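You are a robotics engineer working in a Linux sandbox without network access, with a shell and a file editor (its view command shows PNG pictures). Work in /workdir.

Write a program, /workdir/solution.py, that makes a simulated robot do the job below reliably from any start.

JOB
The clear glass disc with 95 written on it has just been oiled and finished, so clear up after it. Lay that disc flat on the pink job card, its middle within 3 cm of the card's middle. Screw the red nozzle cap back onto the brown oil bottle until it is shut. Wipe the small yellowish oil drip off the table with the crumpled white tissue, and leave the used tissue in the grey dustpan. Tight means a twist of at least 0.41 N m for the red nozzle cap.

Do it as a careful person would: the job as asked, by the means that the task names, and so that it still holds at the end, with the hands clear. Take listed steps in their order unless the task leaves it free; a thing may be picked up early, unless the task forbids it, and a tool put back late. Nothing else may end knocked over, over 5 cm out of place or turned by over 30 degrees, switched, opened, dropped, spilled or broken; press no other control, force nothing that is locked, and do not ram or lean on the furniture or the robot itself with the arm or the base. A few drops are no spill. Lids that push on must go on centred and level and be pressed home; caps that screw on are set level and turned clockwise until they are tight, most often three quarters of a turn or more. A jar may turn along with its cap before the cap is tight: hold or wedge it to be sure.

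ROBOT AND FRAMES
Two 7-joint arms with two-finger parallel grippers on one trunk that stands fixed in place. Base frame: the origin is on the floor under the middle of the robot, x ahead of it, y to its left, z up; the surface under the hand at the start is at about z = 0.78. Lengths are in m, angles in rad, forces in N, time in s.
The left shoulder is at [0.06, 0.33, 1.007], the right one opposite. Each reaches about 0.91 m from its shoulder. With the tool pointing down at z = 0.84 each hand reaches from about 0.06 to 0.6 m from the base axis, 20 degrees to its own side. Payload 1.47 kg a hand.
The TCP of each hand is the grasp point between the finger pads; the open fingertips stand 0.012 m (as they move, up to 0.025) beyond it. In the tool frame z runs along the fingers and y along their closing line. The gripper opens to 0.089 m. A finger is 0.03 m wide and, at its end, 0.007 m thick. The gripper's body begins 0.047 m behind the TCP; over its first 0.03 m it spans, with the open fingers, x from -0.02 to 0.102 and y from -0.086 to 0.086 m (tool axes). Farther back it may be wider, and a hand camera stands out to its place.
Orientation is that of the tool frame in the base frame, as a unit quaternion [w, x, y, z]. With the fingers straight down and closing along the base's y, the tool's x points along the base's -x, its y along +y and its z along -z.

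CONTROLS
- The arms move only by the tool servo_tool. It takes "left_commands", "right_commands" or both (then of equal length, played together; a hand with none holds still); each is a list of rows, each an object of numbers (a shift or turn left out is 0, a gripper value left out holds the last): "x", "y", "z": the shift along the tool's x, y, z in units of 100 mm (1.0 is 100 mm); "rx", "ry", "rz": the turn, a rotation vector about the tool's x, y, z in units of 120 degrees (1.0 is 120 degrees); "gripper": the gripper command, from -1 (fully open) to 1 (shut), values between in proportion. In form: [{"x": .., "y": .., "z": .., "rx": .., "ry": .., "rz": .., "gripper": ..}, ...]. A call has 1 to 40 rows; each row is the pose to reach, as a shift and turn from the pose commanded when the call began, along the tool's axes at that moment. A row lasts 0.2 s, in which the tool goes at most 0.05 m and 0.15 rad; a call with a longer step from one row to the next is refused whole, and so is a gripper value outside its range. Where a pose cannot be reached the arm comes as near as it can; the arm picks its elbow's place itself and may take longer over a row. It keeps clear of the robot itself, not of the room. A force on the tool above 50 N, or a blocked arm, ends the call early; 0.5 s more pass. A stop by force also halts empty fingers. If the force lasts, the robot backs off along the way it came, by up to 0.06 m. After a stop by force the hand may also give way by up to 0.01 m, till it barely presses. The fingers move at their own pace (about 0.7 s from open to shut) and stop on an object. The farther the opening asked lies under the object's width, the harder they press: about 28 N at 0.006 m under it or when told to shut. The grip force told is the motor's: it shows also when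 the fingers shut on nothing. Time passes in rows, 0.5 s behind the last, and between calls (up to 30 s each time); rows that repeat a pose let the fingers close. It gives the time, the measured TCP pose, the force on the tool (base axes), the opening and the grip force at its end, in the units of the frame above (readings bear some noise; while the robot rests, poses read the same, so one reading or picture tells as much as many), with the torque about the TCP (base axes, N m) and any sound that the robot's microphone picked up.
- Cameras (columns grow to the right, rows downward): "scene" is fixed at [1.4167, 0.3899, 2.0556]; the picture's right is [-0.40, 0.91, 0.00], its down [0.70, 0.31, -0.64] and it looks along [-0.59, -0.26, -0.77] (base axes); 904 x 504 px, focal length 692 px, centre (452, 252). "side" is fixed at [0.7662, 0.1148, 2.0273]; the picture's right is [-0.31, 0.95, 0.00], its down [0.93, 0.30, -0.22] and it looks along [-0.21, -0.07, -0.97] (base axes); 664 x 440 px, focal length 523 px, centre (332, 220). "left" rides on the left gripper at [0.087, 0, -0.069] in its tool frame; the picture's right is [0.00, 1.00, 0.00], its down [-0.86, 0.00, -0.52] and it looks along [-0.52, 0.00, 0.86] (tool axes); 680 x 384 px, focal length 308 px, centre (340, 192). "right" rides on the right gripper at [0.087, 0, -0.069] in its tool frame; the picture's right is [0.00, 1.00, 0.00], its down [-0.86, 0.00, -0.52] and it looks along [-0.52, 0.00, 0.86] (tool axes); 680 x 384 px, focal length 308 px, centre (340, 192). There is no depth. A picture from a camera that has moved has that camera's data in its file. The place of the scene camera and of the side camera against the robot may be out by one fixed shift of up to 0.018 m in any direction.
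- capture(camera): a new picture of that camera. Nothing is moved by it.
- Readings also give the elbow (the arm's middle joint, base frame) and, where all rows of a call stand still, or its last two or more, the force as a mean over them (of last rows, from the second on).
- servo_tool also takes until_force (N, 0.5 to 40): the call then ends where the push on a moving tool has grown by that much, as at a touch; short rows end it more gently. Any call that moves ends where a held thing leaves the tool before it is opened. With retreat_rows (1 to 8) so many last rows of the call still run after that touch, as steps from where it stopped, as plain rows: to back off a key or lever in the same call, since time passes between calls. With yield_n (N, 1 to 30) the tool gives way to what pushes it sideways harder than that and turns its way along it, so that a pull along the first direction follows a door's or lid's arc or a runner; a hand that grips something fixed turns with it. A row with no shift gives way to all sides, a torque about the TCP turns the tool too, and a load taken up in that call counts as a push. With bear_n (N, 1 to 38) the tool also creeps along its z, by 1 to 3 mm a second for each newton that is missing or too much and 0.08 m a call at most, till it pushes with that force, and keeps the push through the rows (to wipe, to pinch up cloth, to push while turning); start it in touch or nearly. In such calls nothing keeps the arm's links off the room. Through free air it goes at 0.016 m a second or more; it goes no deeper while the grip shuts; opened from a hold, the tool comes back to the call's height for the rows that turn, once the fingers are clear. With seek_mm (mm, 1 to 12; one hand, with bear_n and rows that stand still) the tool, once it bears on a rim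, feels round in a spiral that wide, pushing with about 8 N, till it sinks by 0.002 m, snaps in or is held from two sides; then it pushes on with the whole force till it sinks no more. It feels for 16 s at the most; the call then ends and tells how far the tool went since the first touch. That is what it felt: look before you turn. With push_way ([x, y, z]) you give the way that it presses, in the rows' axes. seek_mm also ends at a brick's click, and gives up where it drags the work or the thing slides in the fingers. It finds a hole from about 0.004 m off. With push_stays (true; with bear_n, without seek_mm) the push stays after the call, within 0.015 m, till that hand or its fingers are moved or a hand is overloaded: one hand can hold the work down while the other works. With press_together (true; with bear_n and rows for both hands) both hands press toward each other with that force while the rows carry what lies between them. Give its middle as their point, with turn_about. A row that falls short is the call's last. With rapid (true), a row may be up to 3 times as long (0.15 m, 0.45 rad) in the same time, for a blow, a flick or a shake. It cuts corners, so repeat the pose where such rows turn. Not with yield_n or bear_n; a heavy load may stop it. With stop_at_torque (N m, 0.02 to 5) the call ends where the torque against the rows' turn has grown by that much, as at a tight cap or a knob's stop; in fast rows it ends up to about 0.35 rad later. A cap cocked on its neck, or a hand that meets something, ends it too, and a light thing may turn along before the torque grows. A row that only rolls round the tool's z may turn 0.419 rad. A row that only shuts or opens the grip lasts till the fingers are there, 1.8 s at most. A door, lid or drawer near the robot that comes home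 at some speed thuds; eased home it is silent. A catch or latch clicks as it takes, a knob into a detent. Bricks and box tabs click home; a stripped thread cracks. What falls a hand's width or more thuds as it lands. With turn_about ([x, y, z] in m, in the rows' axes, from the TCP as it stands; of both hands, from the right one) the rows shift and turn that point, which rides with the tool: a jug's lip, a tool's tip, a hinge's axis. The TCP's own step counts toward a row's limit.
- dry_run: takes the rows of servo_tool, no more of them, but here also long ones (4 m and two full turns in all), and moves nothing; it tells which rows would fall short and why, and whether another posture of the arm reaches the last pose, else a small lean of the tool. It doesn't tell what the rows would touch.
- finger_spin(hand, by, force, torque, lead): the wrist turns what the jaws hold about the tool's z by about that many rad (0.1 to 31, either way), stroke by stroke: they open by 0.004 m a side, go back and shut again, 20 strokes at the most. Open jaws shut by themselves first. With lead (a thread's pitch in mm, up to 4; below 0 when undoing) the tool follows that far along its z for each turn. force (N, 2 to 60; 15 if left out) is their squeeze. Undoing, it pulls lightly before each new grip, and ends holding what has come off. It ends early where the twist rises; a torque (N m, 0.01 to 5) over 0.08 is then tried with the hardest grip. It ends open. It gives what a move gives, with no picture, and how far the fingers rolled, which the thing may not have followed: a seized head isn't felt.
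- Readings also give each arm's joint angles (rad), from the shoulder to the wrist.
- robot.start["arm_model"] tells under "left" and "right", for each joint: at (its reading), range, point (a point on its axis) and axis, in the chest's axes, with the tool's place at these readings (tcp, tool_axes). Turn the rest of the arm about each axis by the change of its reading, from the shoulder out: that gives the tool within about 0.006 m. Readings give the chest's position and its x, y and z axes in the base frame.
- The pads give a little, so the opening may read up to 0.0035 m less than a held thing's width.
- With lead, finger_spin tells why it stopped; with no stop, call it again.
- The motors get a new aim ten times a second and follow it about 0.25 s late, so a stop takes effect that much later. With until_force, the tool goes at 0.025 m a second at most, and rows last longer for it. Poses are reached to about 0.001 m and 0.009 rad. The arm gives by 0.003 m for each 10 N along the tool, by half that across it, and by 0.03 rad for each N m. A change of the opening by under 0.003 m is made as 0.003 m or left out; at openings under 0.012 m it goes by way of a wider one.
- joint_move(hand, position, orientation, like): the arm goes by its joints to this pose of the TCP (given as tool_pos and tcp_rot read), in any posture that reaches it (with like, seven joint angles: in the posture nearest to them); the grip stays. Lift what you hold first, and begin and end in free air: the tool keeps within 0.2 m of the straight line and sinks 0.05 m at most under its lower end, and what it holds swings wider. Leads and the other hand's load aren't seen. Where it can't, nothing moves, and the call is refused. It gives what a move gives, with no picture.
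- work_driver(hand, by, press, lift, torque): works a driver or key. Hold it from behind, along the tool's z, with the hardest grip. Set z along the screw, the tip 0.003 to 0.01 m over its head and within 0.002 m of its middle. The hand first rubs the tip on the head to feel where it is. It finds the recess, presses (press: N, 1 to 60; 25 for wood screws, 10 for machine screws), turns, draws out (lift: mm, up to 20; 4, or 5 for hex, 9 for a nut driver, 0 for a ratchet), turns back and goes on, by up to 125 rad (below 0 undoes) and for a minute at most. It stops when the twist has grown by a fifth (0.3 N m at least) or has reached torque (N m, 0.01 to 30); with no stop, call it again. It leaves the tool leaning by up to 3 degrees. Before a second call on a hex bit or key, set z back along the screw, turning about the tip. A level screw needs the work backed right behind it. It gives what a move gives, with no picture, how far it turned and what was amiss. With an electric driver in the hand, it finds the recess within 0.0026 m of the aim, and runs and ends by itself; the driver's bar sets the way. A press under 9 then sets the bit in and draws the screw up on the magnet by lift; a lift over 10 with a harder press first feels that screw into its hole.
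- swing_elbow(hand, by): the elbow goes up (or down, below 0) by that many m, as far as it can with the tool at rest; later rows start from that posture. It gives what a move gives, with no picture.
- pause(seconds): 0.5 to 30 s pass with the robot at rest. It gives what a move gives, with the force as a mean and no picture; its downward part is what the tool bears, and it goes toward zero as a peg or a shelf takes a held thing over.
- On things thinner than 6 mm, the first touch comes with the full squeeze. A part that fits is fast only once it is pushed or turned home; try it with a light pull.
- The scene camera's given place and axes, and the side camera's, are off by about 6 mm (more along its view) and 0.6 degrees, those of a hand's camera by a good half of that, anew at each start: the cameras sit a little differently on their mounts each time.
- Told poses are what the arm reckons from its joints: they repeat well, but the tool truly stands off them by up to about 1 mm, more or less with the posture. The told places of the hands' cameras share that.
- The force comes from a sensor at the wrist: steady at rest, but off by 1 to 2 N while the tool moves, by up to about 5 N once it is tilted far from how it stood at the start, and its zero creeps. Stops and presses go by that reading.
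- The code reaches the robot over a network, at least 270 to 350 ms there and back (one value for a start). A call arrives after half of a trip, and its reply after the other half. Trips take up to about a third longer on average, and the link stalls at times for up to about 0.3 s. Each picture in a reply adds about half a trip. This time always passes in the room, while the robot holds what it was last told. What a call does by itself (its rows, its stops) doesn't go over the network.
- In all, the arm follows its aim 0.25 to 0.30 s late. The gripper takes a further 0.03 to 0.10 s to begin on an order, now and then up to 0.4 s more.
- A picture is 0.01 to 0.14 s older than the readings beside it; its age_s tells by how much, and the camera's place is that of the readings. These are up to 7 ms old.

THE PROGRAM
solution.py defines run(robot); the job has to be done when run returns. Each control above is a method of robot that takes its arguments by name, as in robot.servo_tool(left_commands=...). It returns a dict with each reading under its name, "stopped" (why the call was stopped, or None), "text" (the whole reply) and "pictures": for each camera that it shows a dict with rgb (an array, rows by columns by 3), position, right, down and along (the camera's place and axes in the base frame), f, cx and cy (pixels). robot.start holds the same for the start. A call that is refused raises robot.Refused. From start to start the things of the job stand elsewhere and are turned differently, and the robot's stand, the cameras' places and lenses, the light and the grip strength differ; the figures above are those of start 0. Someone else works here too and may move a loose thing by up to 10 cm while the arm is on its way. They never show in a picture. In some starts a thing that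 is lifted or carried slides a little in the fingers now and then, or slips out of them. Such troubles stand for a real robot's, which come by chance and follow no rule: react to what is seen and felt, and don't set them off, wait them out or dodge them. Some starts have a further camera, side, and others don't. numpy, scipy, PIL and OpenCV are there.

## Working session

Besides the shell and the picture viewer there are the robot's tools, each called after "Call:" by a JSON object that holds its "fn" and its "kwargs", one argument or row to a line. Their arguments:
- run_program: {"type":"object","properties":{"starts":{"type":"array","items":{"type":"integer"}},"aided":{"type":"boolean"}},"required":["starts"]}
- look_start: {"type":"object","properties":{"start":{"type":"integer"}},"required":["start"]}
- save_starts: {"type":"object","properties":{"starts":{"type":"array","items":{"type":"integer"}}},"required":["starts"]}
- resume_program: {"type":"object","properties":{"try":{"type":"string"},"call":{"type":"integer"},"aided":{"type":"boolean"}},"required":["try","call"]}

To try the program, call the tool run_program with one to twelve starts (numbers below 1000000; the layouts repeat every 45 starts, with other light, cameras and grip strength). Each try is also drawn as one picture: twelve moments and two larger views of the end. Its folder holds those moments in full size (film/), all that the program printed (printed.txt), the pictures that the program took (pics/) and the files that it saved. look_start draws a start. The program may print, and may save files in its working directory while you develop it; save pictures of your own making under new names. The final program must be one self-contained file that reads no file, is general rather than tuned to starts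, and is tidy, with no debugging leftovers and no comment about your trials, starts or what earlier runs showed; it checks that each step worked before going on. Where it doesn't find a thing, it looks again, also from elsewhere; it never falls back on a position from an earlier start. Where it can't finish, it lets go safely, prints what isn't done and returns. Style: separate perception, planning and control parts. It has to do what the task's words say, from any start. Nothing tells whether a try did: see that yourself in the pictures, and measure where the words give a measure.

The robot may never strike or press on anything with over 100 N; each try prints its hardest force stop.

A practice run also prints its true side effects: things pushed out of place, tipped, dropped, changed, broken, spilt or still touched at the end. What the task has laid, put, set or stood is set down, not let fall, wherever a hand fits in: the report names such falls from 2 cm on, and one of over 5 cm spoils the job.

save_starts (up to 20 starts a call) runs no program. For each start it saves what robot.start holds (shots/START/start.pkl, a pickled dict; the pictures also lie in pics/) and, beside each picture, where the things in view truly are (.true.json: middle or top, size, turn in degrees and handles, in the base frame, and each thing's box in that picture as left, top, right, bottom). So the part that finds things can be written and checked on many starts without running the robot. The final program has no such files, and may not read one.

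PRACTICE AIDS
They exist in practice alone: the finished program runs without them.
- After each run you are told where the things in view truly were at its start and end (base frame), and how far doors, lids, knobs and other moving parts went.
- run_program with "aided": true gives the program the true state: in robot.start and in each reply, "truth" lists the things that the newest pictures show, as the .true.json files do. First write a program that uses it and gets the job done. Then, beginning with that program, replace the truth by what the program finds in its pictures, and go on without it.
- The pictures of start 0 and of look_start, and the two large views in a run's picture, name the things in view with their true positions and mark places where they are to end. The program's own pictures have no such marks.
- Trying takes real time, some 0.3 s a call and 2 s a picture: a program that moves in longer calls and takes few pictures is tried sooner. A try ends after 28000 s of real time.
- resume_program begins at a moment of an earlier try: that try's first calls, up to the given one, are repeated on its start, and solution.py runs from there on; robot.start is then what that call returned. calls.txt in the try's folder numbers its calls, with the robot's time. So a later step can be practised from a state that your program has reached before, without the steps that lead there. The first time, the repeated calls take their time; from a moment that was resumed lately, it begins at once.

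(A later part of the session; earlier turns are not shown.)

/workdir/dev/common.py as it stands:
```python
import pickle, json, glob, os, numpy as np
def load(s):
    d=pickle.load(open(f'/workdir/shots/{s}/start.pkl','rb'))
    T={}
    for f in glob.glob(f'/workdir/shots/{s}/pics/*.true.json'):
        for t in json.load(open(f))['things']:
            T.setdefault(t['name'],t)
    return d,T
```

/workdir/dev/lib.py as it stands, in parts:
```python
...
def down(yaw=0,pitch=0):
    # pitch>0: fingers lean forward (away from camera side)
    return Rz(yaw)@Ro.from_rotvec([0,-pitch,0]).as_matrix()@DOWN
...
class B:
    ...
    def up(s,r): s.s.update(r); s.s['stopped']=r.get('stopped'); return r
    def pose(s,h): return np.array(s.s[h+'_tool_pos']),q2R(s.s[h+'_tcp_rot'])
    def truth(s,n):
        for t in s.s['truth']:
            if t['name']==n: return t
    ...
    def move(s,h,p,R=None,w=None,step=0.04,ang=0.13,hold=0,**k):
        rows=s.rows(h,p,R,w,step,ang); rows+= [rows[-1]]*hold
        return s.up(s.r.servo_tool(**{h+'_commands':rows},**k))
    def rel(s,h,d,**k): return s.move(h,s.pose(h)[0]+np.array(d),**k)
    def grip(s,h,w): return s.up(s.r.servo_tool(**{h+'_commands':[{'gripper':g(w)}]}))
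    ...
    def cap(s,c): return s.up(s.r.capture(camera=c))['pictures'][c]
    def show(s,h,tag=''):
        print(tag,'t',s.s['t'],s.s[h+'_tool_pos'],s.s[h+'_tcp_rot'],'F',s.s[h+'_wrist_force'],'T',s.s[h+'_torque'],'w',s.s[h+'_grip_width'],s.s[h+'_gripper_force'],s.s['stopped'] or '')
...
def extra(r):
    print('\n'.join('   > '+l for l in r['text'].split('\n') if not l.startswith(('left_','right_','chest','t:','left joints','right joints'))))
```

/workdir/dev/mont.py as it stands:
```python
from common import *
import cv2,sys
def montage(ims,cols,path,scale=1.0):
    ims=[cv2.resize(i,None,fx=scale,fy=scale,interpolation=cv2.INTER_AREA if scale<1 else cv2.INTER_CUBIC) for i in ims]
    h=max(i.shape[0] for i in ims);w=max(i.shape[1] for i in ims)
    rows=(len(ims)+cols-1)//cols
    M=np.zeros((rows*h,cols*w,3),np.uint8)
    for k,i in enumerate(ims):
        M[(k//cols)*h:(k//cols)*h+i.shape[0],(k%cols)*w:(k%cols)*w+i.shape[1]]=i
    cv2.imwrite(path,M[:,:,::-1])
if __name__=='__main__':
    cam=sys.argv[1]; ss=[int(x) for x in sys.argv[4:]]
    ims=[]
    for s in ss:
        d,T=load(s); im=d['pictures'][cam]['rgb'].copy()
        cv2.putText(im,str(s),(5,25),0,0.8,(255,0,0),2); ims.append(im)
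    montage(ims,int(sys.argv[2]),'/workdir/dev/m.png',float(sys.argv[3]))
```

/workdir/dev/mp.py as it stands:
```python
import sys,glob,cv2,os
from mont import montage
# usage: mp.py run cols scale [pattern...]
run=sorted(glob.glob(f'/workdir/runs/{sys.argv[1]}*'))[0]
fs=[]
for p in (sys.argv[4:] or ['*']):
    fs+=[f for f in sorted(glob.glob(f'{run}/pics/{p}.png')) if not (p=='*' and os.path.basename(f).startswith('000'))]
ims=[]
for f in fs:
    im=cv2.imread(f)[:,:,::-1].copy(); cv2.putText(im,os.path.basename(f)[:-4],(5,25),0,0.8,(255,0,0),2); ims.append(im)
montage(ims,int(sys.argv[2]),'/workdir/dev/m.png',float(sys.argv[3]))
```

View /workdir/dev/m.png

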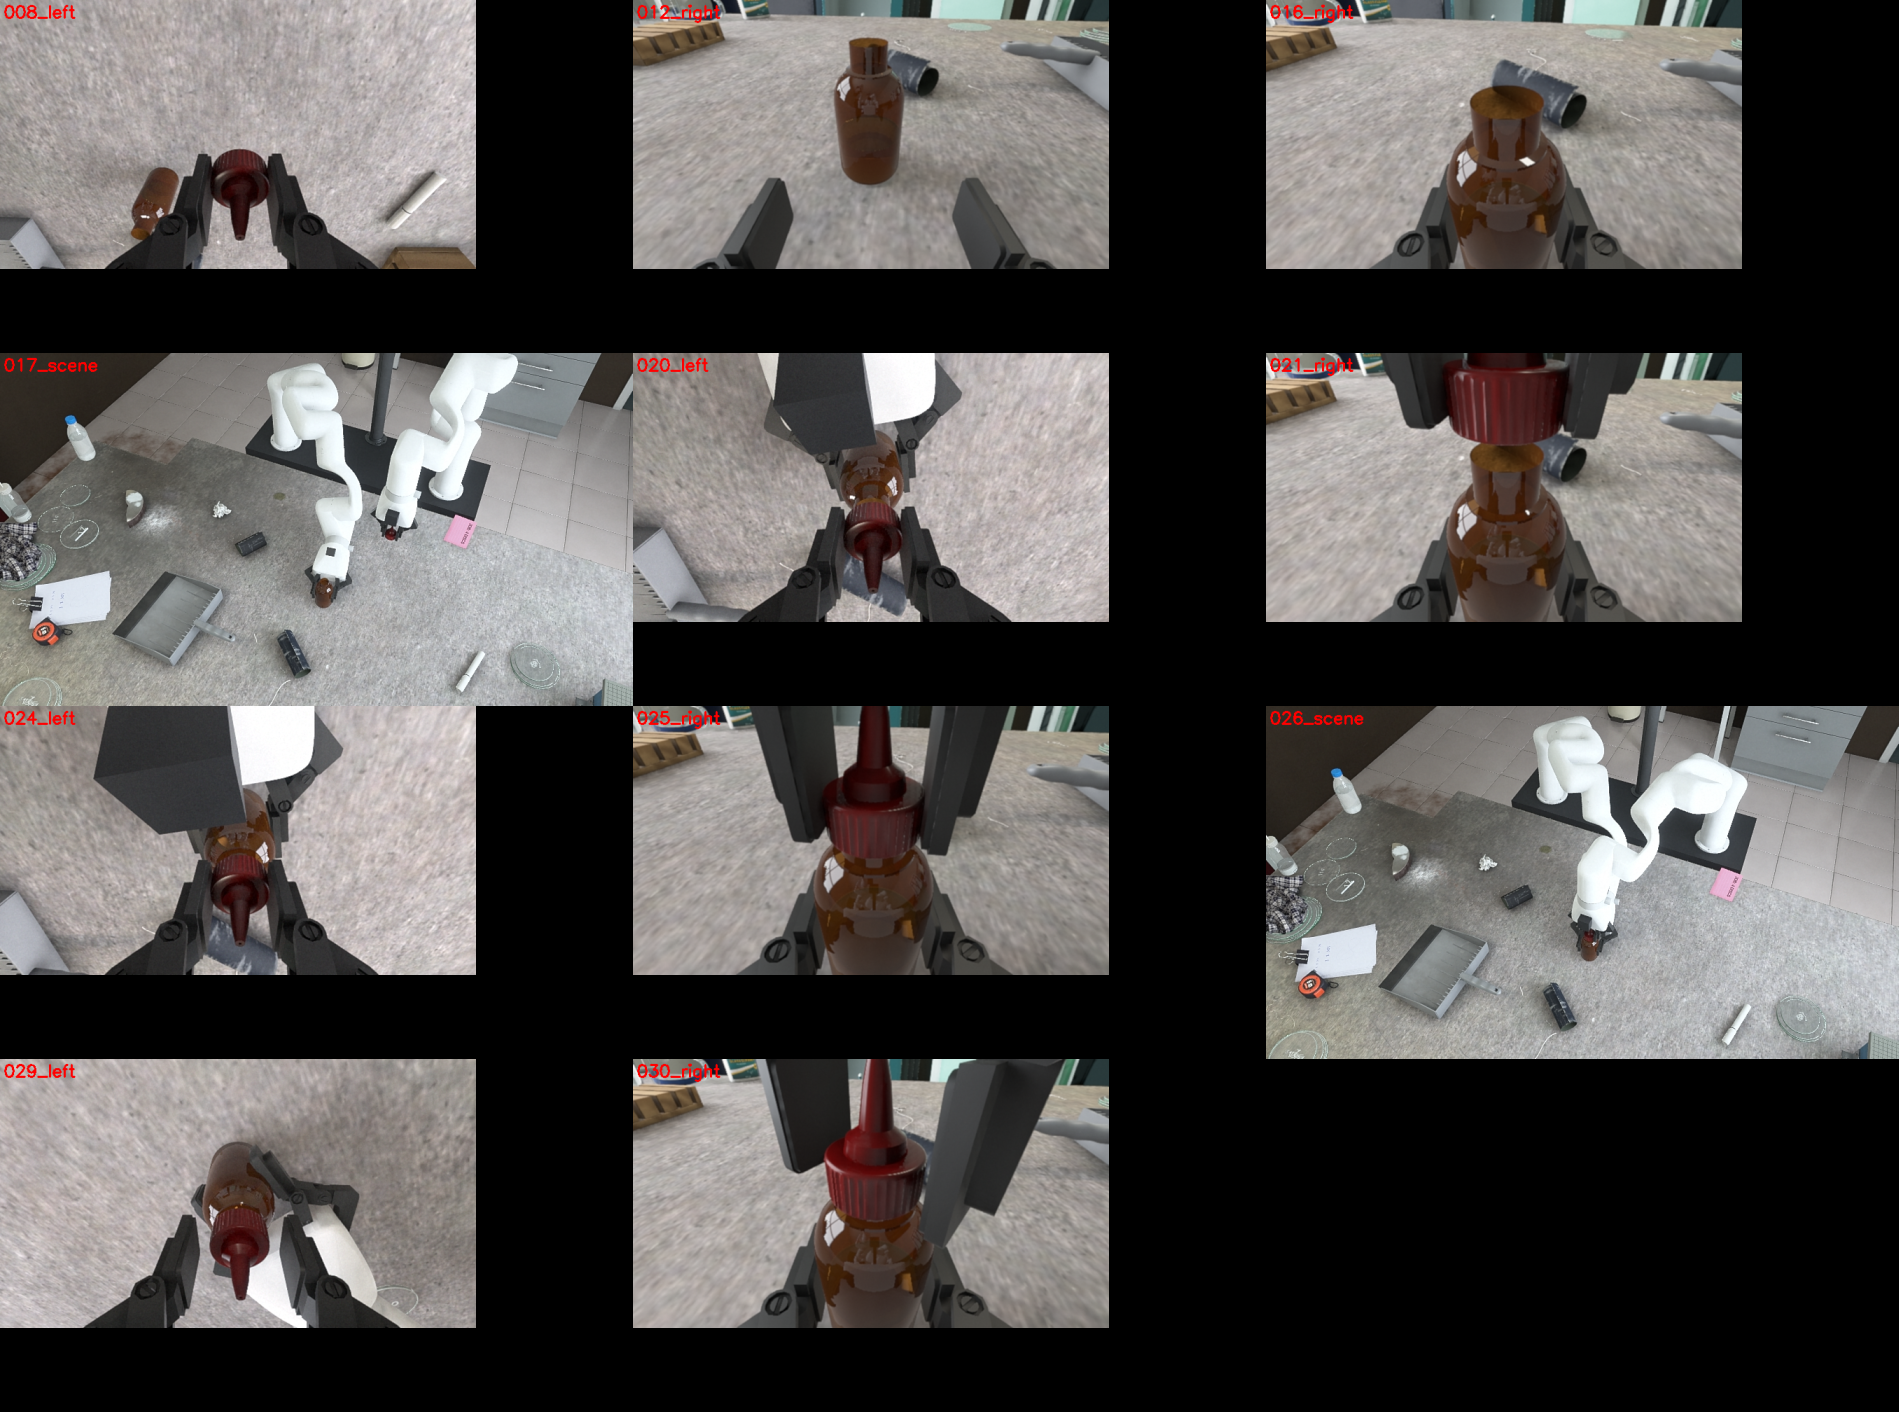

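```bash
cd /workdir/dev; 
cat > /workdir/solution.py <<'E'
import sys; sys.path.insert(0,'/workdir/dev')
from lib import *
from kin import *
def run(robot):
    b=B(robot); h='right'; C='crumpled tissue'
    c=np.array(b.truth(C)['centre'])
    R=down(0)
    drip=np.array([0.376,-0.198])
    b.move(h,[drip[0],drip[1],0.87],R); b.cap(h)
    b.move(h,[c[0],c[1],0.87],R); b.cap(h)
    b.move(h,[c[0],c[1],0.815],R,step=0.02); b.show(h)
    b.grip(h,0.0); b.show(h,'grip'); b.cap(h); print(b.truth(C))
    b.rel(h,[0,0,0.06]); b.show(h,'lift'); b.cap(h); print(b.truth(C))
    b.move(h,[drip[0]+0.03,drip[1],0.84],R)
    r=b.rel(h,[0,0,-0.05],until_force=3,step=0.003); b.show(h,'touch'); b.cap(h); print(b.truth(C))
    rows=[{'x':0.1*i} for i in range(0,7)]
    r=b.up(robot.servo_tool(right_commands=rows,bear_n=6)); b.show(h,'wipe'); extra(r); b.cap(h); print(b.truth(C))
    b.move(h,[drip[0],drip[1],0.87],R); b.cap(h)
    b.move(h,[drip[0]+0.05,drip[1],0.87],R); b.cap(h)
E
```

```text
(no output)
```

Call:
{"fn": "run_program", "kwargs": {
  "starts": [0],
  "aided": true
}}

```text
start 0: the program ran to its end; ended at 25 s after 18 calls; force stops 0; side effects: tissue is still touched; tissue was laid on the spill, not wiped over it; picture: runs/009_start0/film.png
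truly, at the start (base frame, m): seamed glass disc middle [0.403, 0.028, 0.782], turned 143.0 degrees; job card middle [0.281, 0.427, 0.781], turned -5.0 degrees; oil bottle middle [0.713, 0.114, 0.834], turned -70.0 degrees; crumpled tissue middle [0.534, -0.35, 0.796], its own corners [[0.505, -0.325, 0.78], [0.511, -0.379, 0.792], [0.556, -0.37, 0.78], [0.56, -0.34, 0.79]], 26% lying open; dustpan top [0.941, -0.259, 0.785], turned -93.0 degrees; red nozzle cap middle [0.54, 0.24, 0.802], turned -90.0 degrees; curled sandpaper middle [0.621, -0.182, 0.801], its own corners [[0.658, -0.207, 0.83], [0.583, -0.16, 0.83], [0.592, -0.144, 0.81], [0.668, -0.19, 0.809]], 36% lying open
truly, at the end (base frame, m): seamed glass disc middle [0.403, 0.028, 0.782], turned 143.0 degrees; job card middle [0.281, 0.427, 0.781], turned -5.0 degrees; oil bottle middle [0.713, 0.114, 0.834], turned -70.0 degrees; crumpled tissue middle [0.433, -0.2, 0.856], its own corners [[0.414, -0.208, 0.842], [0.407, -0.205, 0.852], [0.458, -0.22, 0.852], [0.454, -0.187, 0.848]], 9% lying open; dustpan top [0.941, -0.259, 0.785], turned -93.0 degrees; curled sandpaper middle [0.621, -0.182, 0.801], its own corners [[0.658, -0.207, 0.83], [0.583, -0.16, 0.83], [0.592, -0.144, 0.81], [0.668, -0.19, 0.809]], 36% lying open; red nozzle cap middle [0.54, 0.24, 0.802], turned -90.0 degrees
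 t 7.3 [0.5328, -0.3499, 0.8161] [0.001, 0.0, 1.0, 0.0] F [-0.2, 0.0, 0.1] T [0.01, -0.04, 0.01] w 0.0887 0.0 
grip t 10.4 [0.5327, -0.3503, 0.8156] [0.001, 0.0, 1.0, 0.0] F [0.1, -0.2, 0.0] T [0.03, 0.02, 0.01] w 0.0031 28.0 
{'name': 'crumpled tissue', 'centre': [0.538, -0.352, 0.802], 'corners': [[0.569, -0.349, 0.802], [0.51, -0.347, 0.804], [0.505, -0.355, 0.799], [0.564, -0.372, 0.797]], 'top_z': 0.818, 'own_corners': [[0.515, -0.363, 0.781], [0.513, -0.357, 0.798], [0.564, -0.372, 0.797], [0.559, -0.338, 0.794]], 'lies_open': 0.09}
lift t 12.1 [0.5333, -0.35, 0.8755] [0.001, 0.0, 1.0, 0.0] F [0.1, -0.1, -0.1] T [0.02, 0.02, 0.0] w 0.0031 27.8 
{'name': 'crumpled tissue', 'centre': [0.539, -0.352, 0.862], 'corners': [[0.569, -0.349, 0.862], [0.511, -0.347, 0.864], [0.506, -0.353, 0.863], [0.565, -0.372, 0.857]], 'top_z': 0.878, 'own_corners': [[0.515, -0.361, 0.838], [0.514, -0.357, 0.858], [0.565, -0.372, 0.857], [0.56, -0.338, 0.854]], 'lies_open': 0.09}
touch t 18.3 [0.4057, -0.198, 0.8063] [0.001, 0.0, 1.0, 0.001] F [0.1, -0.1, 0.9] T [0.02, -0.01, 0.01] w 0.0031 27.8 stopped in row 14 (right hand): the force on the tool changed by as much as was asked; the commanded pose now lies on the row's line, as far along as the tool got
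{'name': 'crumpled tissue', 'centre': [0.412, -0.199, 0.793], 'corners': [[0.443, -0.197, 0.793], [0.384, -0.194, 0.795], [0.379, -0.201, 0.794], [0.438, -0.22, 0.789]], 'top_z': 0.809, 'own_corners': [[0.386, -0.207, 0.78], [0.387, -0.204, 0.789], [0.438, -0.22, 0.789], [0.433, -0.187, 0.784]], 'lies_open': 0.09}
wipe t 21.0 [0.3491, -0.1973, 0.8061] [0.004, 0.001, 1.0, 0.002] F [4.1, 0.4, 5.4] T [0.01, -0.08, 0.01] w 0.0031 28.0 

{'name': 'crumpled tissue', 'centre': [0.356, -0.198, 0.793], 'corners': [[0.386, -0.196, 0.793], [0.328, -0.193, 0.795], [0.322, -0.2, 0.793], [0.381, -0.219, 0.788]], 'top_z': 0.809, 'own_corners': [[0.338, -0.206, 0.78], [0.33, -0.204, 0.788], [0.381, -0.219, 0.788], [0.377, -0.186, 0.784]], 'lies_open': 0.09}
```

```bash
cd /workdir/dev; python3 mp.py 009 2 1; cut -c1-330 ../runs/009*/printed.txt | head -4
```

```text
 t 7.3 [0.5328, -0.3499, 0.8161] [0.001, 0.0, 1.0, 0.0] F [-0.2, 0.0, 0.1] T [0.01, -0.04, 0.01] w 0.0887 0.0 
grip t 10.4 [0.5327, -0.3503, 0.8156] [0.001, 0.0, 1.0, 0.0] F [0.1, -0.2, 0.0] T [0.03, 0.02, 0.01] w 0.0031 28.0 
{'name': 'crumpled tissue', 'centre': [0.538, -0.352, 0.802], 'corners': [[0.569, -0.349, 0.802], [0.51, -0.347, 0.804], [0.505, -0.355, 0.799], [0.564, -0.372, 0.797]], 'top_z': 0.818, 'own_corners': [[0.515, -0.363, 0.781], [0.513, -0.357, 0.798], [0.564, -0.372, 0.797], [0.559, -0.338, 0.794]], 'lies_open': 0.09}
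lift t 12.1 [0.5333, -0.35, 0.8755] [0.001, 0.0, 1.0, 0.0] F [0.1, -0.1, -0.1] T [0.02, 0.02, 0.0] w 0.0031 27.8 
```

View /workdir/dev/m.png

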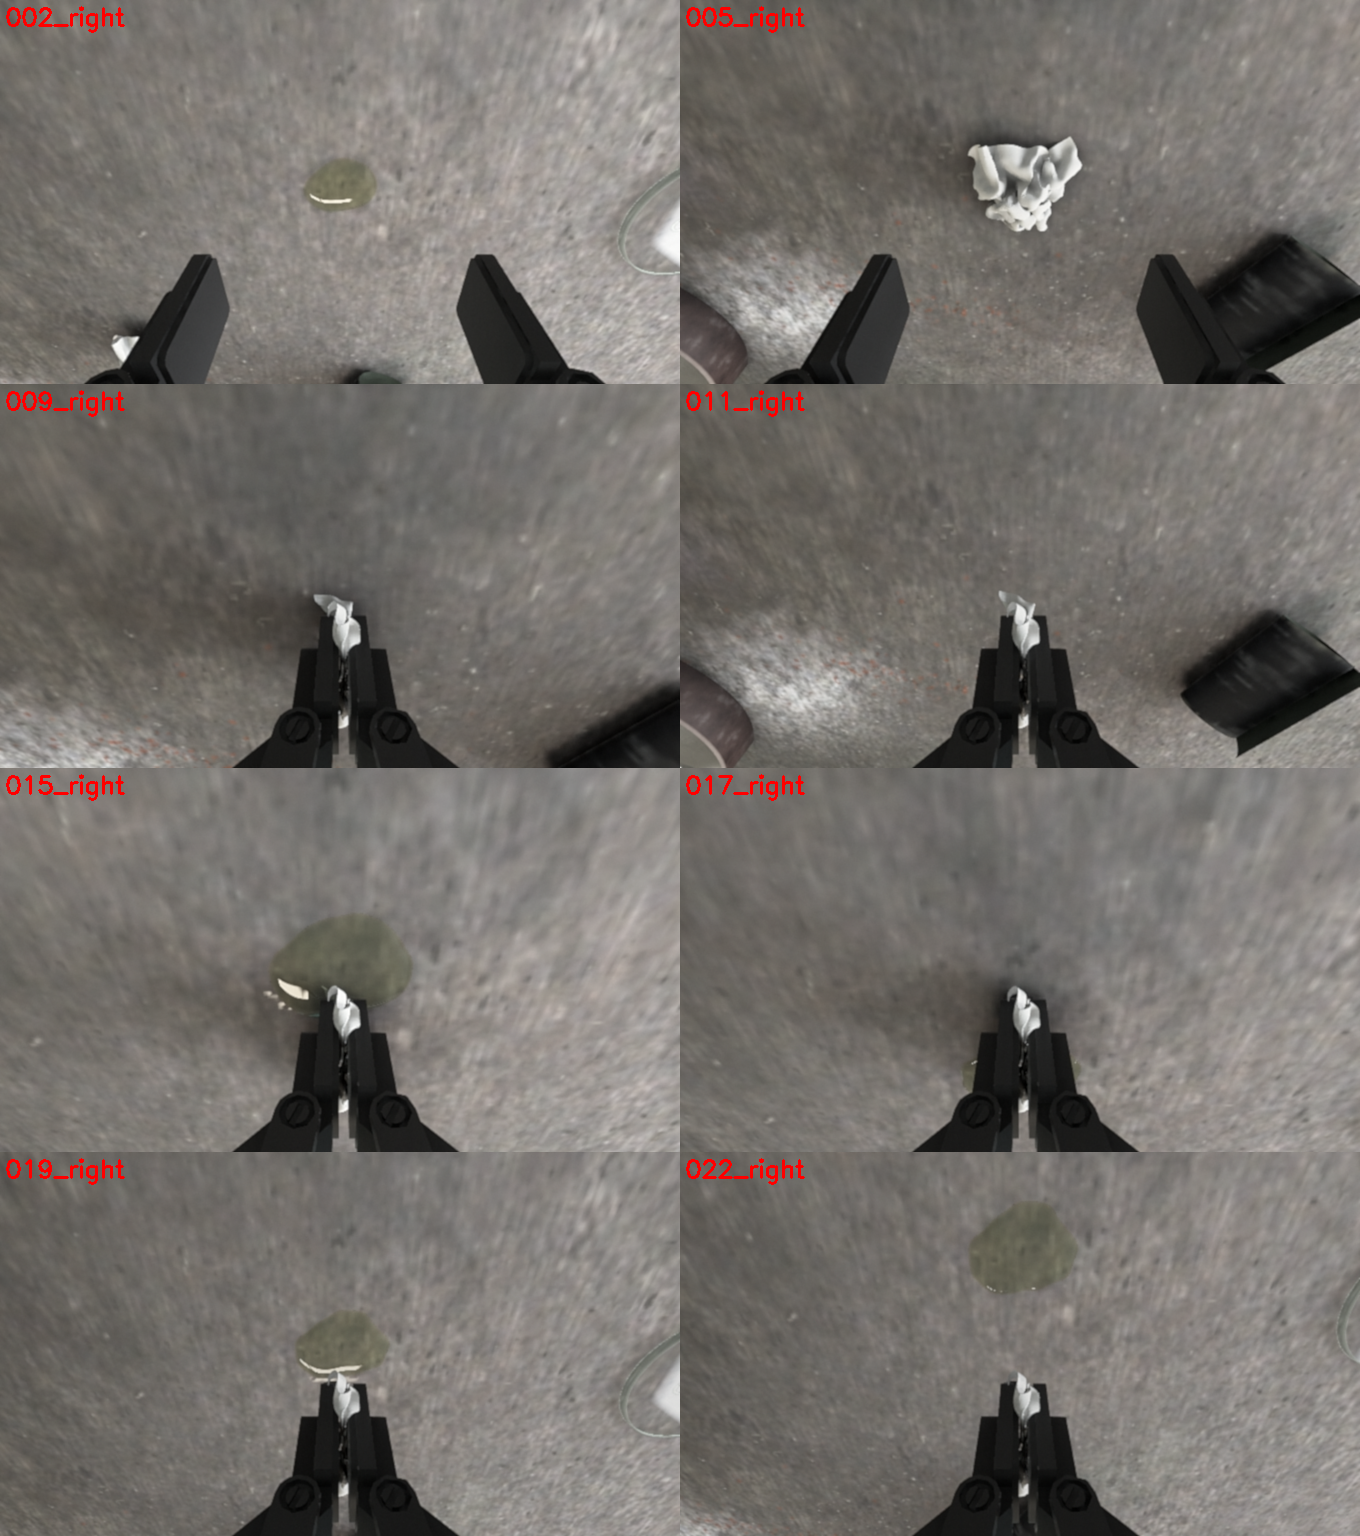

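```bash
cd /workdir/dev
cat > /workdir/solution.py <<'E'
import sys; sys.path.insert(0,'/workdir/dev')
from lib import *
from kin import *
def run(robot):
    b=B(robot); h='right'; C='crumpled tissue'
    c=np.array(b.truth(C)['centre'])
    R=down(0)
    drip=np.array([0.376,-0.198])
    b.move('left',[0.38,0.02,0.84],down(np.radians(-80),np.radians(35))); b.show('left')
    b.move(h,[c[0]-0.003,c[1],0.87],R)
    b.move(h,[c[0]-0.003,c[1],0.821],R,step=0.02); b.show(h)
    b.grip(h,0.0); b.show(h,'grip')
    b.rel(h,[0,0,0.04]); b.show(h,'lift')
    b.move(h,[drip[0],drip[1],0.84],R); b.cap('left')
    r=b.rel(h,[0,0,-0.05],until_force=2,step=0.003); b.show(h,'touch'); b.cap('left')
    z=b.pose(h)[0][2]+0.002
    for k in range(3):
        rows=[]
        p0=b.pose(h)[0]
        for i in range(40):
            a=i/40*2*np.pi*2; rr=0.02*min(1,i/4)
            d=R.T@(np.array([drip[0]+rr*np.cos(a),drip[1]+rr*np.sin(a),z])-p0)
            rows.append(dict(zip('xyz',map(float,10*d))))
        r=b.up(robot.servo_tool(right_commands=rows)); b.show(h,'wipe'); extra(r)
        b.move(h,[drip[0]+0.03,drip[1],0.85],R); b.cap(h); b.cap('left')
        if k<2: b.move(h,[drip[0],drip[1],z+0.005],R,step=0.02)
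E
```

```text
(no output)
```

Call:
{"fn": "run_program", "kwargs": {
  "starts": [0],
  "aided": true
}}

```text
start 0: the program ran to its end; ended at 55 s after 23 calls; force stops 0; side effects: tissue is still touched; picture: runs/010_start0/film.png
truly, at the start (base frame, m): seamed glass disc middle [0.403, 0.028, 0.782], turned 143.0 degrees; job card middle [0.281, 0.427, 0.781], turned -5.0 degrees; oil bottle middle [0.713, 0.114, 0.834], turned -70.0 degrees; crumpled tissue middle [0.534, -0.35, 0.796], its own corners [[0.505, -0.325, 0.78], [0.511, -0.379, 0.792], [0.556, -0.37, 0.78], [0.56, -0.34, 0.79]], 26% lying open; dustpan top [0.941, -0.259, 0.785], turned -93.0 degrees; red nozzle cap middle [0.54, 0.24, 0.802], turned -90.0 degrees; curled sandpaper middle [0.621, -0.182, 0.801], its own corners [[0.658, -0.207, 0.83], [0.583, -0.16, 0.83], [0.592, -0.144, 0.81], [0.668, -0.19, 0.809]], 36% lying open
truly, at the end (base frame, m): seamed glass disc middle [0.403, 0.028, 0.782], turned 143.0 degrees; job card middle [0.281, 0.427, 0.781], turned -5.0 degrees; oil bottle middle [0.713, 0.114, 0.834], turned -70.0 degrees; crumpled tissue middle [0.413, -0.199, 0.831], its own corners [[0.38, -0.188, 0.821], [0.385, -0.206, 0.831], [0.438, -0.221, 0.827], [0.432, -0.187, 0.824]], 13% lying open; dustpan top [0.941, -0.259, 0.785], turned -93.0 degrees; curled sandpaper middle [0.621, -0.182, 0.801], its own corners [[0.658, -0.207, 0.83], [0.583, -0.16, 0.83], [0.592, -0.144, 0.81], [0.668, -0.19, 0.809]], 36% lying open; red nozzle cap middle [0.54, 0.24, 0.802], turned -90.0 degrees
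 t 3.2 [0.3803, 0.0193, 0.8405] [0.229, 0.615, 0.73, -0.192] F [-0.2, 0.2, -0.1] T [-0.02, -0.01, 0.01] w 0.0887 0.0 
 t 7.9 [0.5304, -0.3499, 0.8213] [0.001, 0.0, 1.0, 0.001] F [-0.1, 0.3, -0.1] T [-0.03, -0.02, 0.0] w 0.0887 0.0 
grip t 10.6 [0.5302, -0.3501, 0.8214] [0.001, 0.0, 1.0, 0.001] F [-0.2, 0.1, -0.1] T [-0.02, -0.03, 0.0] w 0.0031 27.9 
lift t 11.8 [0.5307, -0.3503, 0.8615] [0.001, 0.001, 1.0, 0.001] F [0.0, -0.1, -0.1] T [0.01, 0.0, 0.0] w 0.0031 28.1 
touch t 17.8 [0.3761, -0.1978, 0.8075] [-0.001, 0.0, 1.0, -0.002] F [0.3, -0.2, 0.4] T [0.04, 0.01, 0.0] w 0.0031 28.4 stopped in row 13 (right hand): the force on the tool changed by as much as was asked; the commanded pose now lies on the row's line, as far along as the tool got
wipe t 27.1 [0.3951, -0.2044, 0.8098] [-0.001, 0.0, 1.0, -0.002] F [-0.4, -0.2, 0.0] T [0.03, -0.06, 0.0] w 0.0031 28.3 

wipe t 39.6 [0.3946, -0.2044, 0.8098] [-0.001, -0.001, 1.0, 0.003] F [0.0, -0.2, -0.2] T [0.03, -0.01, 0.0] w 0.0031 27.8 

wipe t 52.2 [0.3947, -0.2045, 0.8088] [0.001, -0.001, 1.0, -0.001] F [0.0, -0.2, -0.3] T [0.05, -0.01, 0.0] w 0.0031 27.9
```

```bash
cd /workdir/dev; python3 mp.py 010 2 1
```

```text
(no output)
```

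View /workdir/dev/m.png

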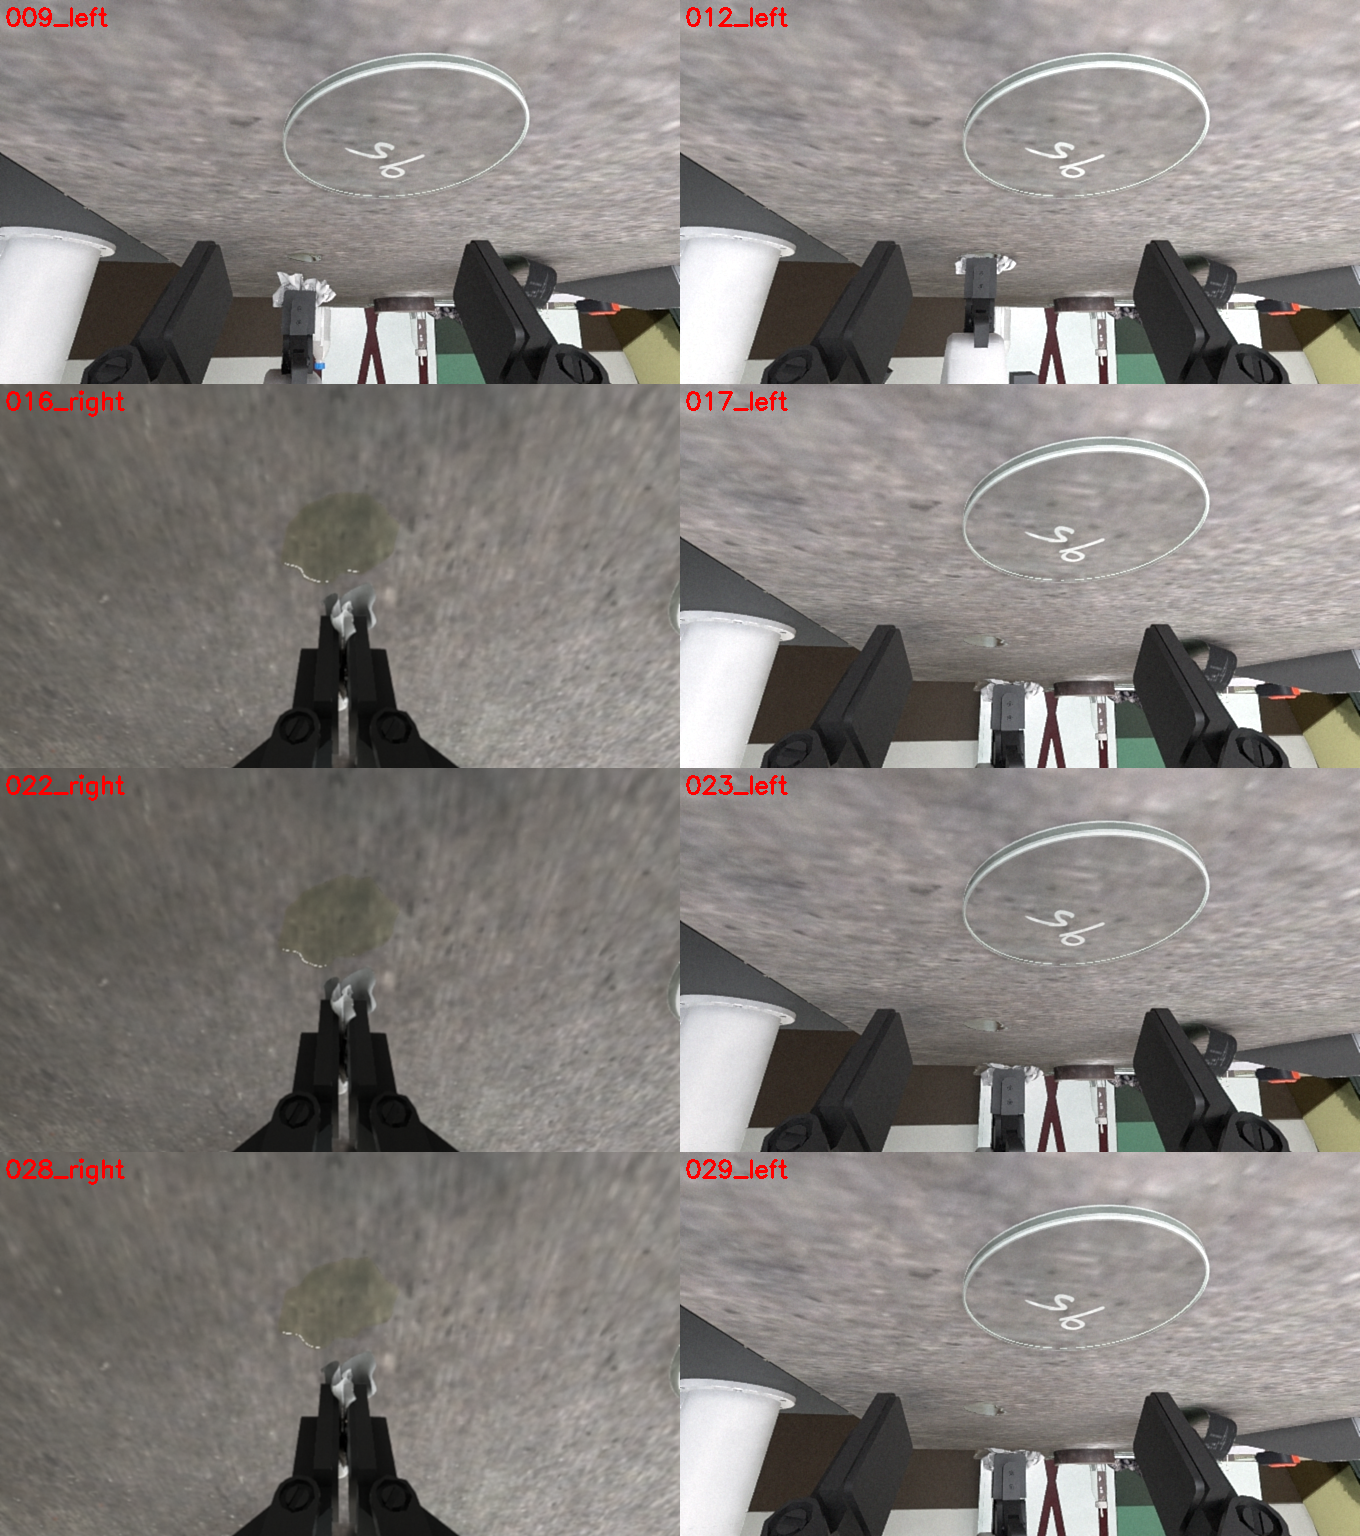

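```bash
cd /workdir/dev; head -12 ../runs/010*/calls.txt
cat > /workdir/solution.py <<'E'
import sys; sys.path.insert(0,'/workdir/dev')
from lib import *
def run(robot):
    b=B(robot); h='right'; C='crumpled tissue'
    R=down(0)
    drip=np.array([0.378,-0.198])
    b.show(h)
    for k in range(2):
        rows=[]
        p0=b.pose(h)[0]
        ys=[0,0.01,0.02,0.03,0.02,0.01,0,-0.01,-0.02,-0.03,-0.02,-0.01]*2+[0]
        for y in ys:
            d=R.T@(np.array([drip[0]-0.005,drip[1]+y,p0[2]])-p0)
            rows.append(dict(zip('xy',map(float,10*d))))
        r=b.up(robot.servo_tool(right_commands=rows,bear_n=6)); b.show(h,'wipe'); extra(r)
        z=b.pose(h)[0][2]
        b.move(h,[drip[0]+0.04,drip[1],0.84],R); b.cap(h)
        if k<1: b.move(h,[drip[0],drip[1],z+0.002],R,step=0.02)
E
```

```text
1 3.2 s servo_tool
2 6.4 s servo_tool
3 7.9 s servo_tool
4 10.6 s servo_tool
5 11.8 s servo_tool
6 13.8 s servo_tool
7 14.2 s capture
8 17.8 s servo_tool
9 18.1 s capture
10 27.1 s servo_tool
11 28.4 s servo_tool
12 28.7 s capture
```

Call:
{"fn": "resume_program", "kwargs": {
  "try": "010_start0",
  "call": 8
}}

```text
start 0: the program ran to its end; ended at 28 s after 7 calls; force stops 2, the hardest at 50 N; side effects: tissue is still touched; picture: runs/011_start0/film.png
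truly, at the start (base frame, m): seamed glass disc middle [0.403, 0.028, 0.782], turned 143.0 degrees; job card middle [0.281, 0.427, 0.781], turned -5.0 degrees; oil bottle middle [0.713, 0.114, 0.834], turned -70.0 degrees; crumpled tissue middle [0.534, -0.35, 0.796], its own corners [[0.505, -0.325, 0.78], [0.511, -0.379, 0.792], [0.556, -0.37, 0.78], [0.56, -0.34, 0.79]], 26% lying open; dustpan top [0.941, -0.259, 0.785], turned -93.0 degrees; red nozzle cap middle [0.54, 0.24, 0.802], turned -90.0 degrees; curled sandpaper middle [0.621, -0.182, 0.801], its own corners [[0.658, -0.207, 0.83], [0.583, -0.16, 0.83], [0.592, -0.144, 0.81], [0.668, -0.19, 0.809]], 36% lying open
truly, at the end (base frame, m): seamed glass disc middle [0.403, 0.028, 0.782], turned 143.0 degrees; job card middle [0.281, 0.427, 0.781], turned -5.0 degrees; oil bottle middle [0.713, 0.114, 0.834], turned -70.0 degrees; crumpled tissue middle [0.425, -0.2, 0.82], its own corners [[0.394, -0.192, 0.817], [0.395, -0.206, 0.82], [0.45, -0.221, 0.817], [0.442, -0.192, 0.814]], 11% lying open; dustpan top [0.941, -0.259, 0.785], turned -93.0 degrees; curled sandpaper middle [0.621, -0.182, 0.801], its own corners [[0.658, -0.207, 0.83], [0.583, -0.16, 0.83], [0.592, -0.144, 0.81], [0.668, -0.19, 0.809]], 36% lying open; red nozzle cap middle [0.54, 0.24, 0.802], turned -90.0 degrees
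 t 17.8 [0.376, -0.1978, 0.8073] [-0.001, 0.0, 1.0, -0.002] F [0.3, -0.2, 0.4] T [0.04, 0.01, 0.0] w 0.0031 27.9 stopped in row 13 (right hand): the force on the tool changed by as much as was asked; the commanded pose now lies on the row's line, as far along as the tool got
wipe t 21.4 [0.3731, -0.2059, 0.8064] [-0.004, -0.001, 1.0, -0.008] F [0.6, 0.7, 1.2] T [0.02, -0.02, 0.01] w 0.0031 28.8 stopped in row 14 (right hand): the force on the tool passed its limit at 50 N (the readings are from after the stop); the commanded pose is now the measured one
   > stops so far: 1, the hardest at 50 N
   > stopped in row 14 (right hand): the force on the tool passed its limit at 50 N (the readings are from after the stop); the commanded pose is now the measured one
wipe t 26.3 [0.3741, -0.1848, 0.8059] [0.0, 0.001, 1.0, -0.002] F [0.4, 0.3, 1.8] T [0.03, -0.05, 0.01] w 0.0031 27.9 stopped in row 4 (right hand): the force on the tool passed its limit at 50 N (the readings are from after the stop); the commanded pose is now the measured one
   > stops so far: 2, the hardest at 50 N
   > stopped in row 4 (right hand): the force on the tool passed its limit at 50 N (the readings are from after the stop); the commanded pose is now the measured one
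```

```bash
cd /workdir/dev; python3 mp.py 011 2 1 '*right'
```

```text
(no output)
```

View /workdir/dev/m.png

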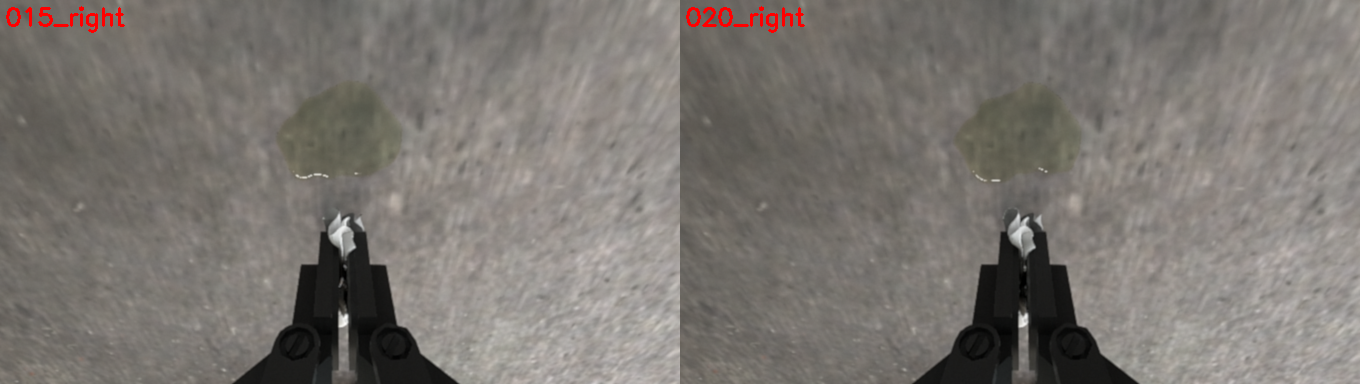

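```bash
cd /workdir/dev; for r in ../runs/*; do echo $r $(stat -c %y $r/solution.py | cut -c12-19) $(stat -c %y $r/film.png | cut -c12-19); done
cat >> common.py <<'E'
import cv2
def loadpic(f):
    p=json.load(open(f.replace('.png','.json'))); p={k:np.array(v) if isinstance(v,list) else v for k,v in p.items()}
    p['rgb']=cv2.imread(f)[:,:,::-1].copy(); return p
def proj(p,X):
    d=X-p['position']; z=d@p['along']
    return np.stack([p['cx']+p['f']*(d@p['right'])/z,p['cy']+p['f']*(d@p['down'])/z],-1)
def ortho(p,c,half,res,z=0.78):
    a=np.arange(-half,half,res); X,Y=np.meshgrid(c[0]+a,c[1]+a,indexing='ij')
    uv=proj(p,np.stack([X,Y,np.full_like(X,z)],-1)).astype(np.float32)
    return cv2.remap(p['rgb'],uv[...,0],uv[...,1],cv2.INTER_LINEAR)
E
cat > oil.py <<'E'
from common import *; from mont import montage; import sys
ims=[]
for pat in sys.argv[1:]:
  for f in sorted(glob.glob('/workdir/runs/'+pat+'.png')):
    p=loadpic(f); o=ortho(p,(0.378,-0.198),0.05,0.0005)
    s=cv2.GaussianBlur(o.astype(np.float32),(0,0),2)+1
    ok=cv2.erode(((o[...,1]>55)).astype(np.uint8),np.ones((9,9)))>0
    y=np.log(s[...,1]/s[...,2]); y-=np.median(y[ok]); y[~ok]=0
    print(f[14:],'area cm2 %.1f'%((y>0.04).sum()*0.0025),'sum %.2f'%(y[y>0.04].sum()*0.0025),'p99 %.3f'%np.percentile(y,99.5))
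    v=cv2.applyColorMap(np.clip(y*800+30,0,255).astype(np.uint8),cv2.COLORMAP_JET)[:,:,::-1]
    ims.append(np.vstack([o,v]))
montage(ims,min(9,len(ims)),'/workdir/dev/m.png')
E
python3 oil.py '009*/pics/002_right' '009*/pics/022_right' '010*/pics/0[12]*_right' '011*/pics/0[12]*_right'
```

```text
../runs/004_start0 04:40:01 00:00:00
../runs/005_start0 04:41:03 00:00:00
../runs/006_start0 04:41:59 00:00:00
../runs/007_start0 04:42:53 00:00:00
../runs/008_start0 04:46:25 00:00:00
../runs/009_start0 04:48:09 00:00:00
../runs/010_start0 04:50:52 00:00:00
../runs/011_start0 04:56:03 00:00:00
009_start0/pics/002_right.png area cm2 12.5 sum 1.69 p99 0.180
009_start0/pics/022_right.png area cm2 19.2 sum 2.16 p99 0.138
010_start0/pics/016_right.png area cm2 19.9 sum 1.91 p99 0.121
010_start0/pics/022_right.png area cm2 19.9 sum 1.89 p99 0.118
010_start0/pics/028_right.png area cm2 19.1 sum 1.74 p99 0.113
011_start0/pics/015_right.png area cm2 18.3 sum 1.79 p99 0.121
011_start0/pics/020_right.png area cm2 18.3 sum 1.77 p99 0.120
```

View /workdir/dev/m.png

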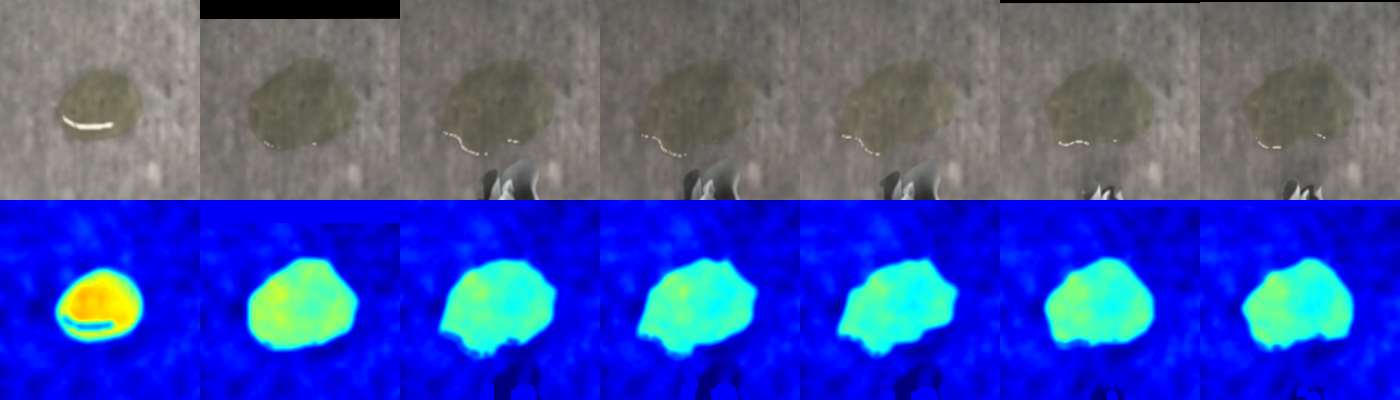

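```bash
cd /workdir/dev
cat > /workdir/solution.py <<'E'
import sys; sys.path.insert(0,'/workdir/dev')
from lib import *
def run(robot):
    b=B(robot); h='right'; C='crumpled tissue'
    R=down(0)
    drip=np.array([0.378,-0.198])
    z=b.pose(h)[0][2]
    def look():
        b.move(h,[drip[0]+0.045,drip[1],0.84],R); b.cap(h)
    look()
    b.move(h,[drip[0],drip[1],z+0.001],R,step=0.02); b.show(h)
    b.up(robot.pause(seconds=6)); b.show(h)
    look()
    for lanes in ([0,0],[-0.016,0.016]):
        b.move(h,[drip[0]+0.035,drip[1]+lanes[0],z+0.001],R,step=0.02)
        for y in lanes:
            p0=b.pose(h)[0]; rows=[]
            for x in [0.035,0.035,0.025,0.015,0.005,-0.005,-0.015,-0.025,-0.035,-0.025,-0.015,-0.005,0.005,0.015,0.025,0.035]:
                d=R.T@(np.array([drip[0]+x,drip[1]+y,p0[2]])-p0)
                rows.append(dict(zip('xy',map(float,10*d))))
            r=b.up(robot.servo_tool(right_commands=rows,bear_n=4)); b.show(h,'wipe'); extra(r)
            b.move(h,[drip[0]+0.035,drip[1]+lanes[1],z+0.002],R,step=0.02)
        look()
E
```

```text
(no output)
```

Call:
{"fn": "resume_program", "kwargs": {
  "try": "010_start0",
  "call": 8
}}

```text
start 0: the program ran to its end; ended at 55 s after 20 calls; force stops 2, the hardest at 50 N; side effects: tissue is still touched; picture: runs/012_start0/film.png
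truly, at the start (base frame, m): seamed glass disc middle [0.403, 0.028, 0.782], turned 143.0 degrees; job card middle [0.281, 0.427, 0.781], turned -5.0 degrees; oil bottle middle [0.713, 0.114, 0.834], turned -70.0 degrees; crumpled tissue middle [0.534, -0.35, 0.796], its own corners [[0.505, -0.325, 0.78], [0.511, -0.379, 0.792], [0.556, -0.37, 0.78], [0.56, -0.34, 0.79]], 26% lying open; dustpan top [0.941, -0.259, 0.785], turned -93.0 degrees; red nozzle cap middle [0.54, 0.24, 0.802], turned -90.0 degrees; curled sandpaper middle [0.621, -0.182, 0.801], its own corners [[0.658, -0.207, 0.83], [0.583, -0.16, 0.83], [0.592, -0.144, 0.81], [0.668, -0.19, 0.809]], 36% lying open
truly, at the end (base frame, m): seamed glass disc middle [0.403, 0.028, 0.782], turned 143.0 degrees; job card middle [0.281, 0.427, 0.781], turned -5.0 degrees; oil bottle middle [0.713, 0.114, 0.834], turned -70.0 degrees; crumpled tissue middle [0.429, -0.199, 0.819], its own corners [[0.408, -0.186, 0.813], [0.4, -0.206, 0.82], [0.456, -0.22, 0.816], [0.443, -0.186, 0.816]], 12% lying open; dustpan top [0.941, -0.259, 0.785], turned -93.0 degrees; curled sandpaper middle [0.621, -0.182, 0.801], its own corners [[0.658, -0.207, 0.83], [0.583, -0.16, 0.83], [0.592, -0.144, 0.81], [0.668, -0.19, 0.809]], 36% lying open; red nozzle cap middle [0.54, 0.24, 0.802], turned -90.0 degrees
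 t 21.1 [0.3776, -0.1984, 0.8082] [0.002, 0.0, 1.0, 0.0] F [0.0, 0.1, -0.3] T [0.0, -0.02, 0.0] w 0.0031 28.3 
 t 27.9 [0.3777, -0.1985, 0.8082] [0.002, 0.0, 1.0, 0.0] F [0.1, 0.2, -0.3] T [-0.02, 0.0, 0.0] w 0.0031 28.0 
wipe t 34.9 [0.4135, -0.1985, 0.8059] [-0.002, -0.001, 1.0, 0.0] F [-3.3, -0.1, 4.5] T [0.02, 0.02, 0.0] w 0.0031 27.8 

wipe t 40.0 [0.4134, -0.1974, 0.8066] [0.001, 0.0, 1.0, 0.001] F [0.2, -0.3, 0.7] T [0.05, 0.01, 0.0] w 0.0031 27.7 

wipe t 47.1 [0.3602, -0.2135, 0.8061] [-0.003, 0.0, 1.0, 0.0] F [0.3, 0.5, 1.2] T [0.0, -0.06, 0.01] w 0.0031 27.6 stopped in row 13 (right hand): the force on the tool passed its limit at 50 N (the readings are from after the stop); the commanded pose is now the measured one
   > stops so far: 1, the hardest at 50 N
   > stopped in row 13 (right hand): the force on the tool passed its limit at 50 N (the readings are from after the stop); the commanded pose is now the measured one
wipe t 52.2 [0.362, -0.182, 0.8059] [-0.004, 0.0, 1.0, 0.001] F [0.1, -0.1, 2.5] T [0.05, -0.03, 0.01] w 0.0031 27.8 stopped in row 13 (right hand): the force on the tool passed its limit at 50 N (the readings are from after the stop); the commanded pose is now the measured one
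   > stops so far: 2, the hardest at 50 N
   > stopped in row 13 (right hand): the force on the tool passed its limit at 50 N (the readings are from after the stop); the commanded pose is now the measured one
```

```bash
cd /workdir/dev; python3 oil.py '009*/pics/002_right' '012*/pics/0[1-9]*_right'; ls ../runs/012*/pics
```

```text
009_start0/pics/002_right.png area cm2 12.5 sum 1.69 p99 0.180
012_start0/pics/014_right.png area cm2 17.9 sum 1.87 p99 0.131
012_start0/pics/020_right.png area cm2 18.4 sum 1.79 p99 0.122
012_start0/pics/029_right.png area cm2 13.6 sum 1.30 p99 0.119
012_start0/pics/038_right.png area cm2 10.0 sum 0.85 p99 0.110
014_right.json
014_right.png
020_right.json
020_right.png
029_right.json
029_right.png
038_right.json
038_right.png
```

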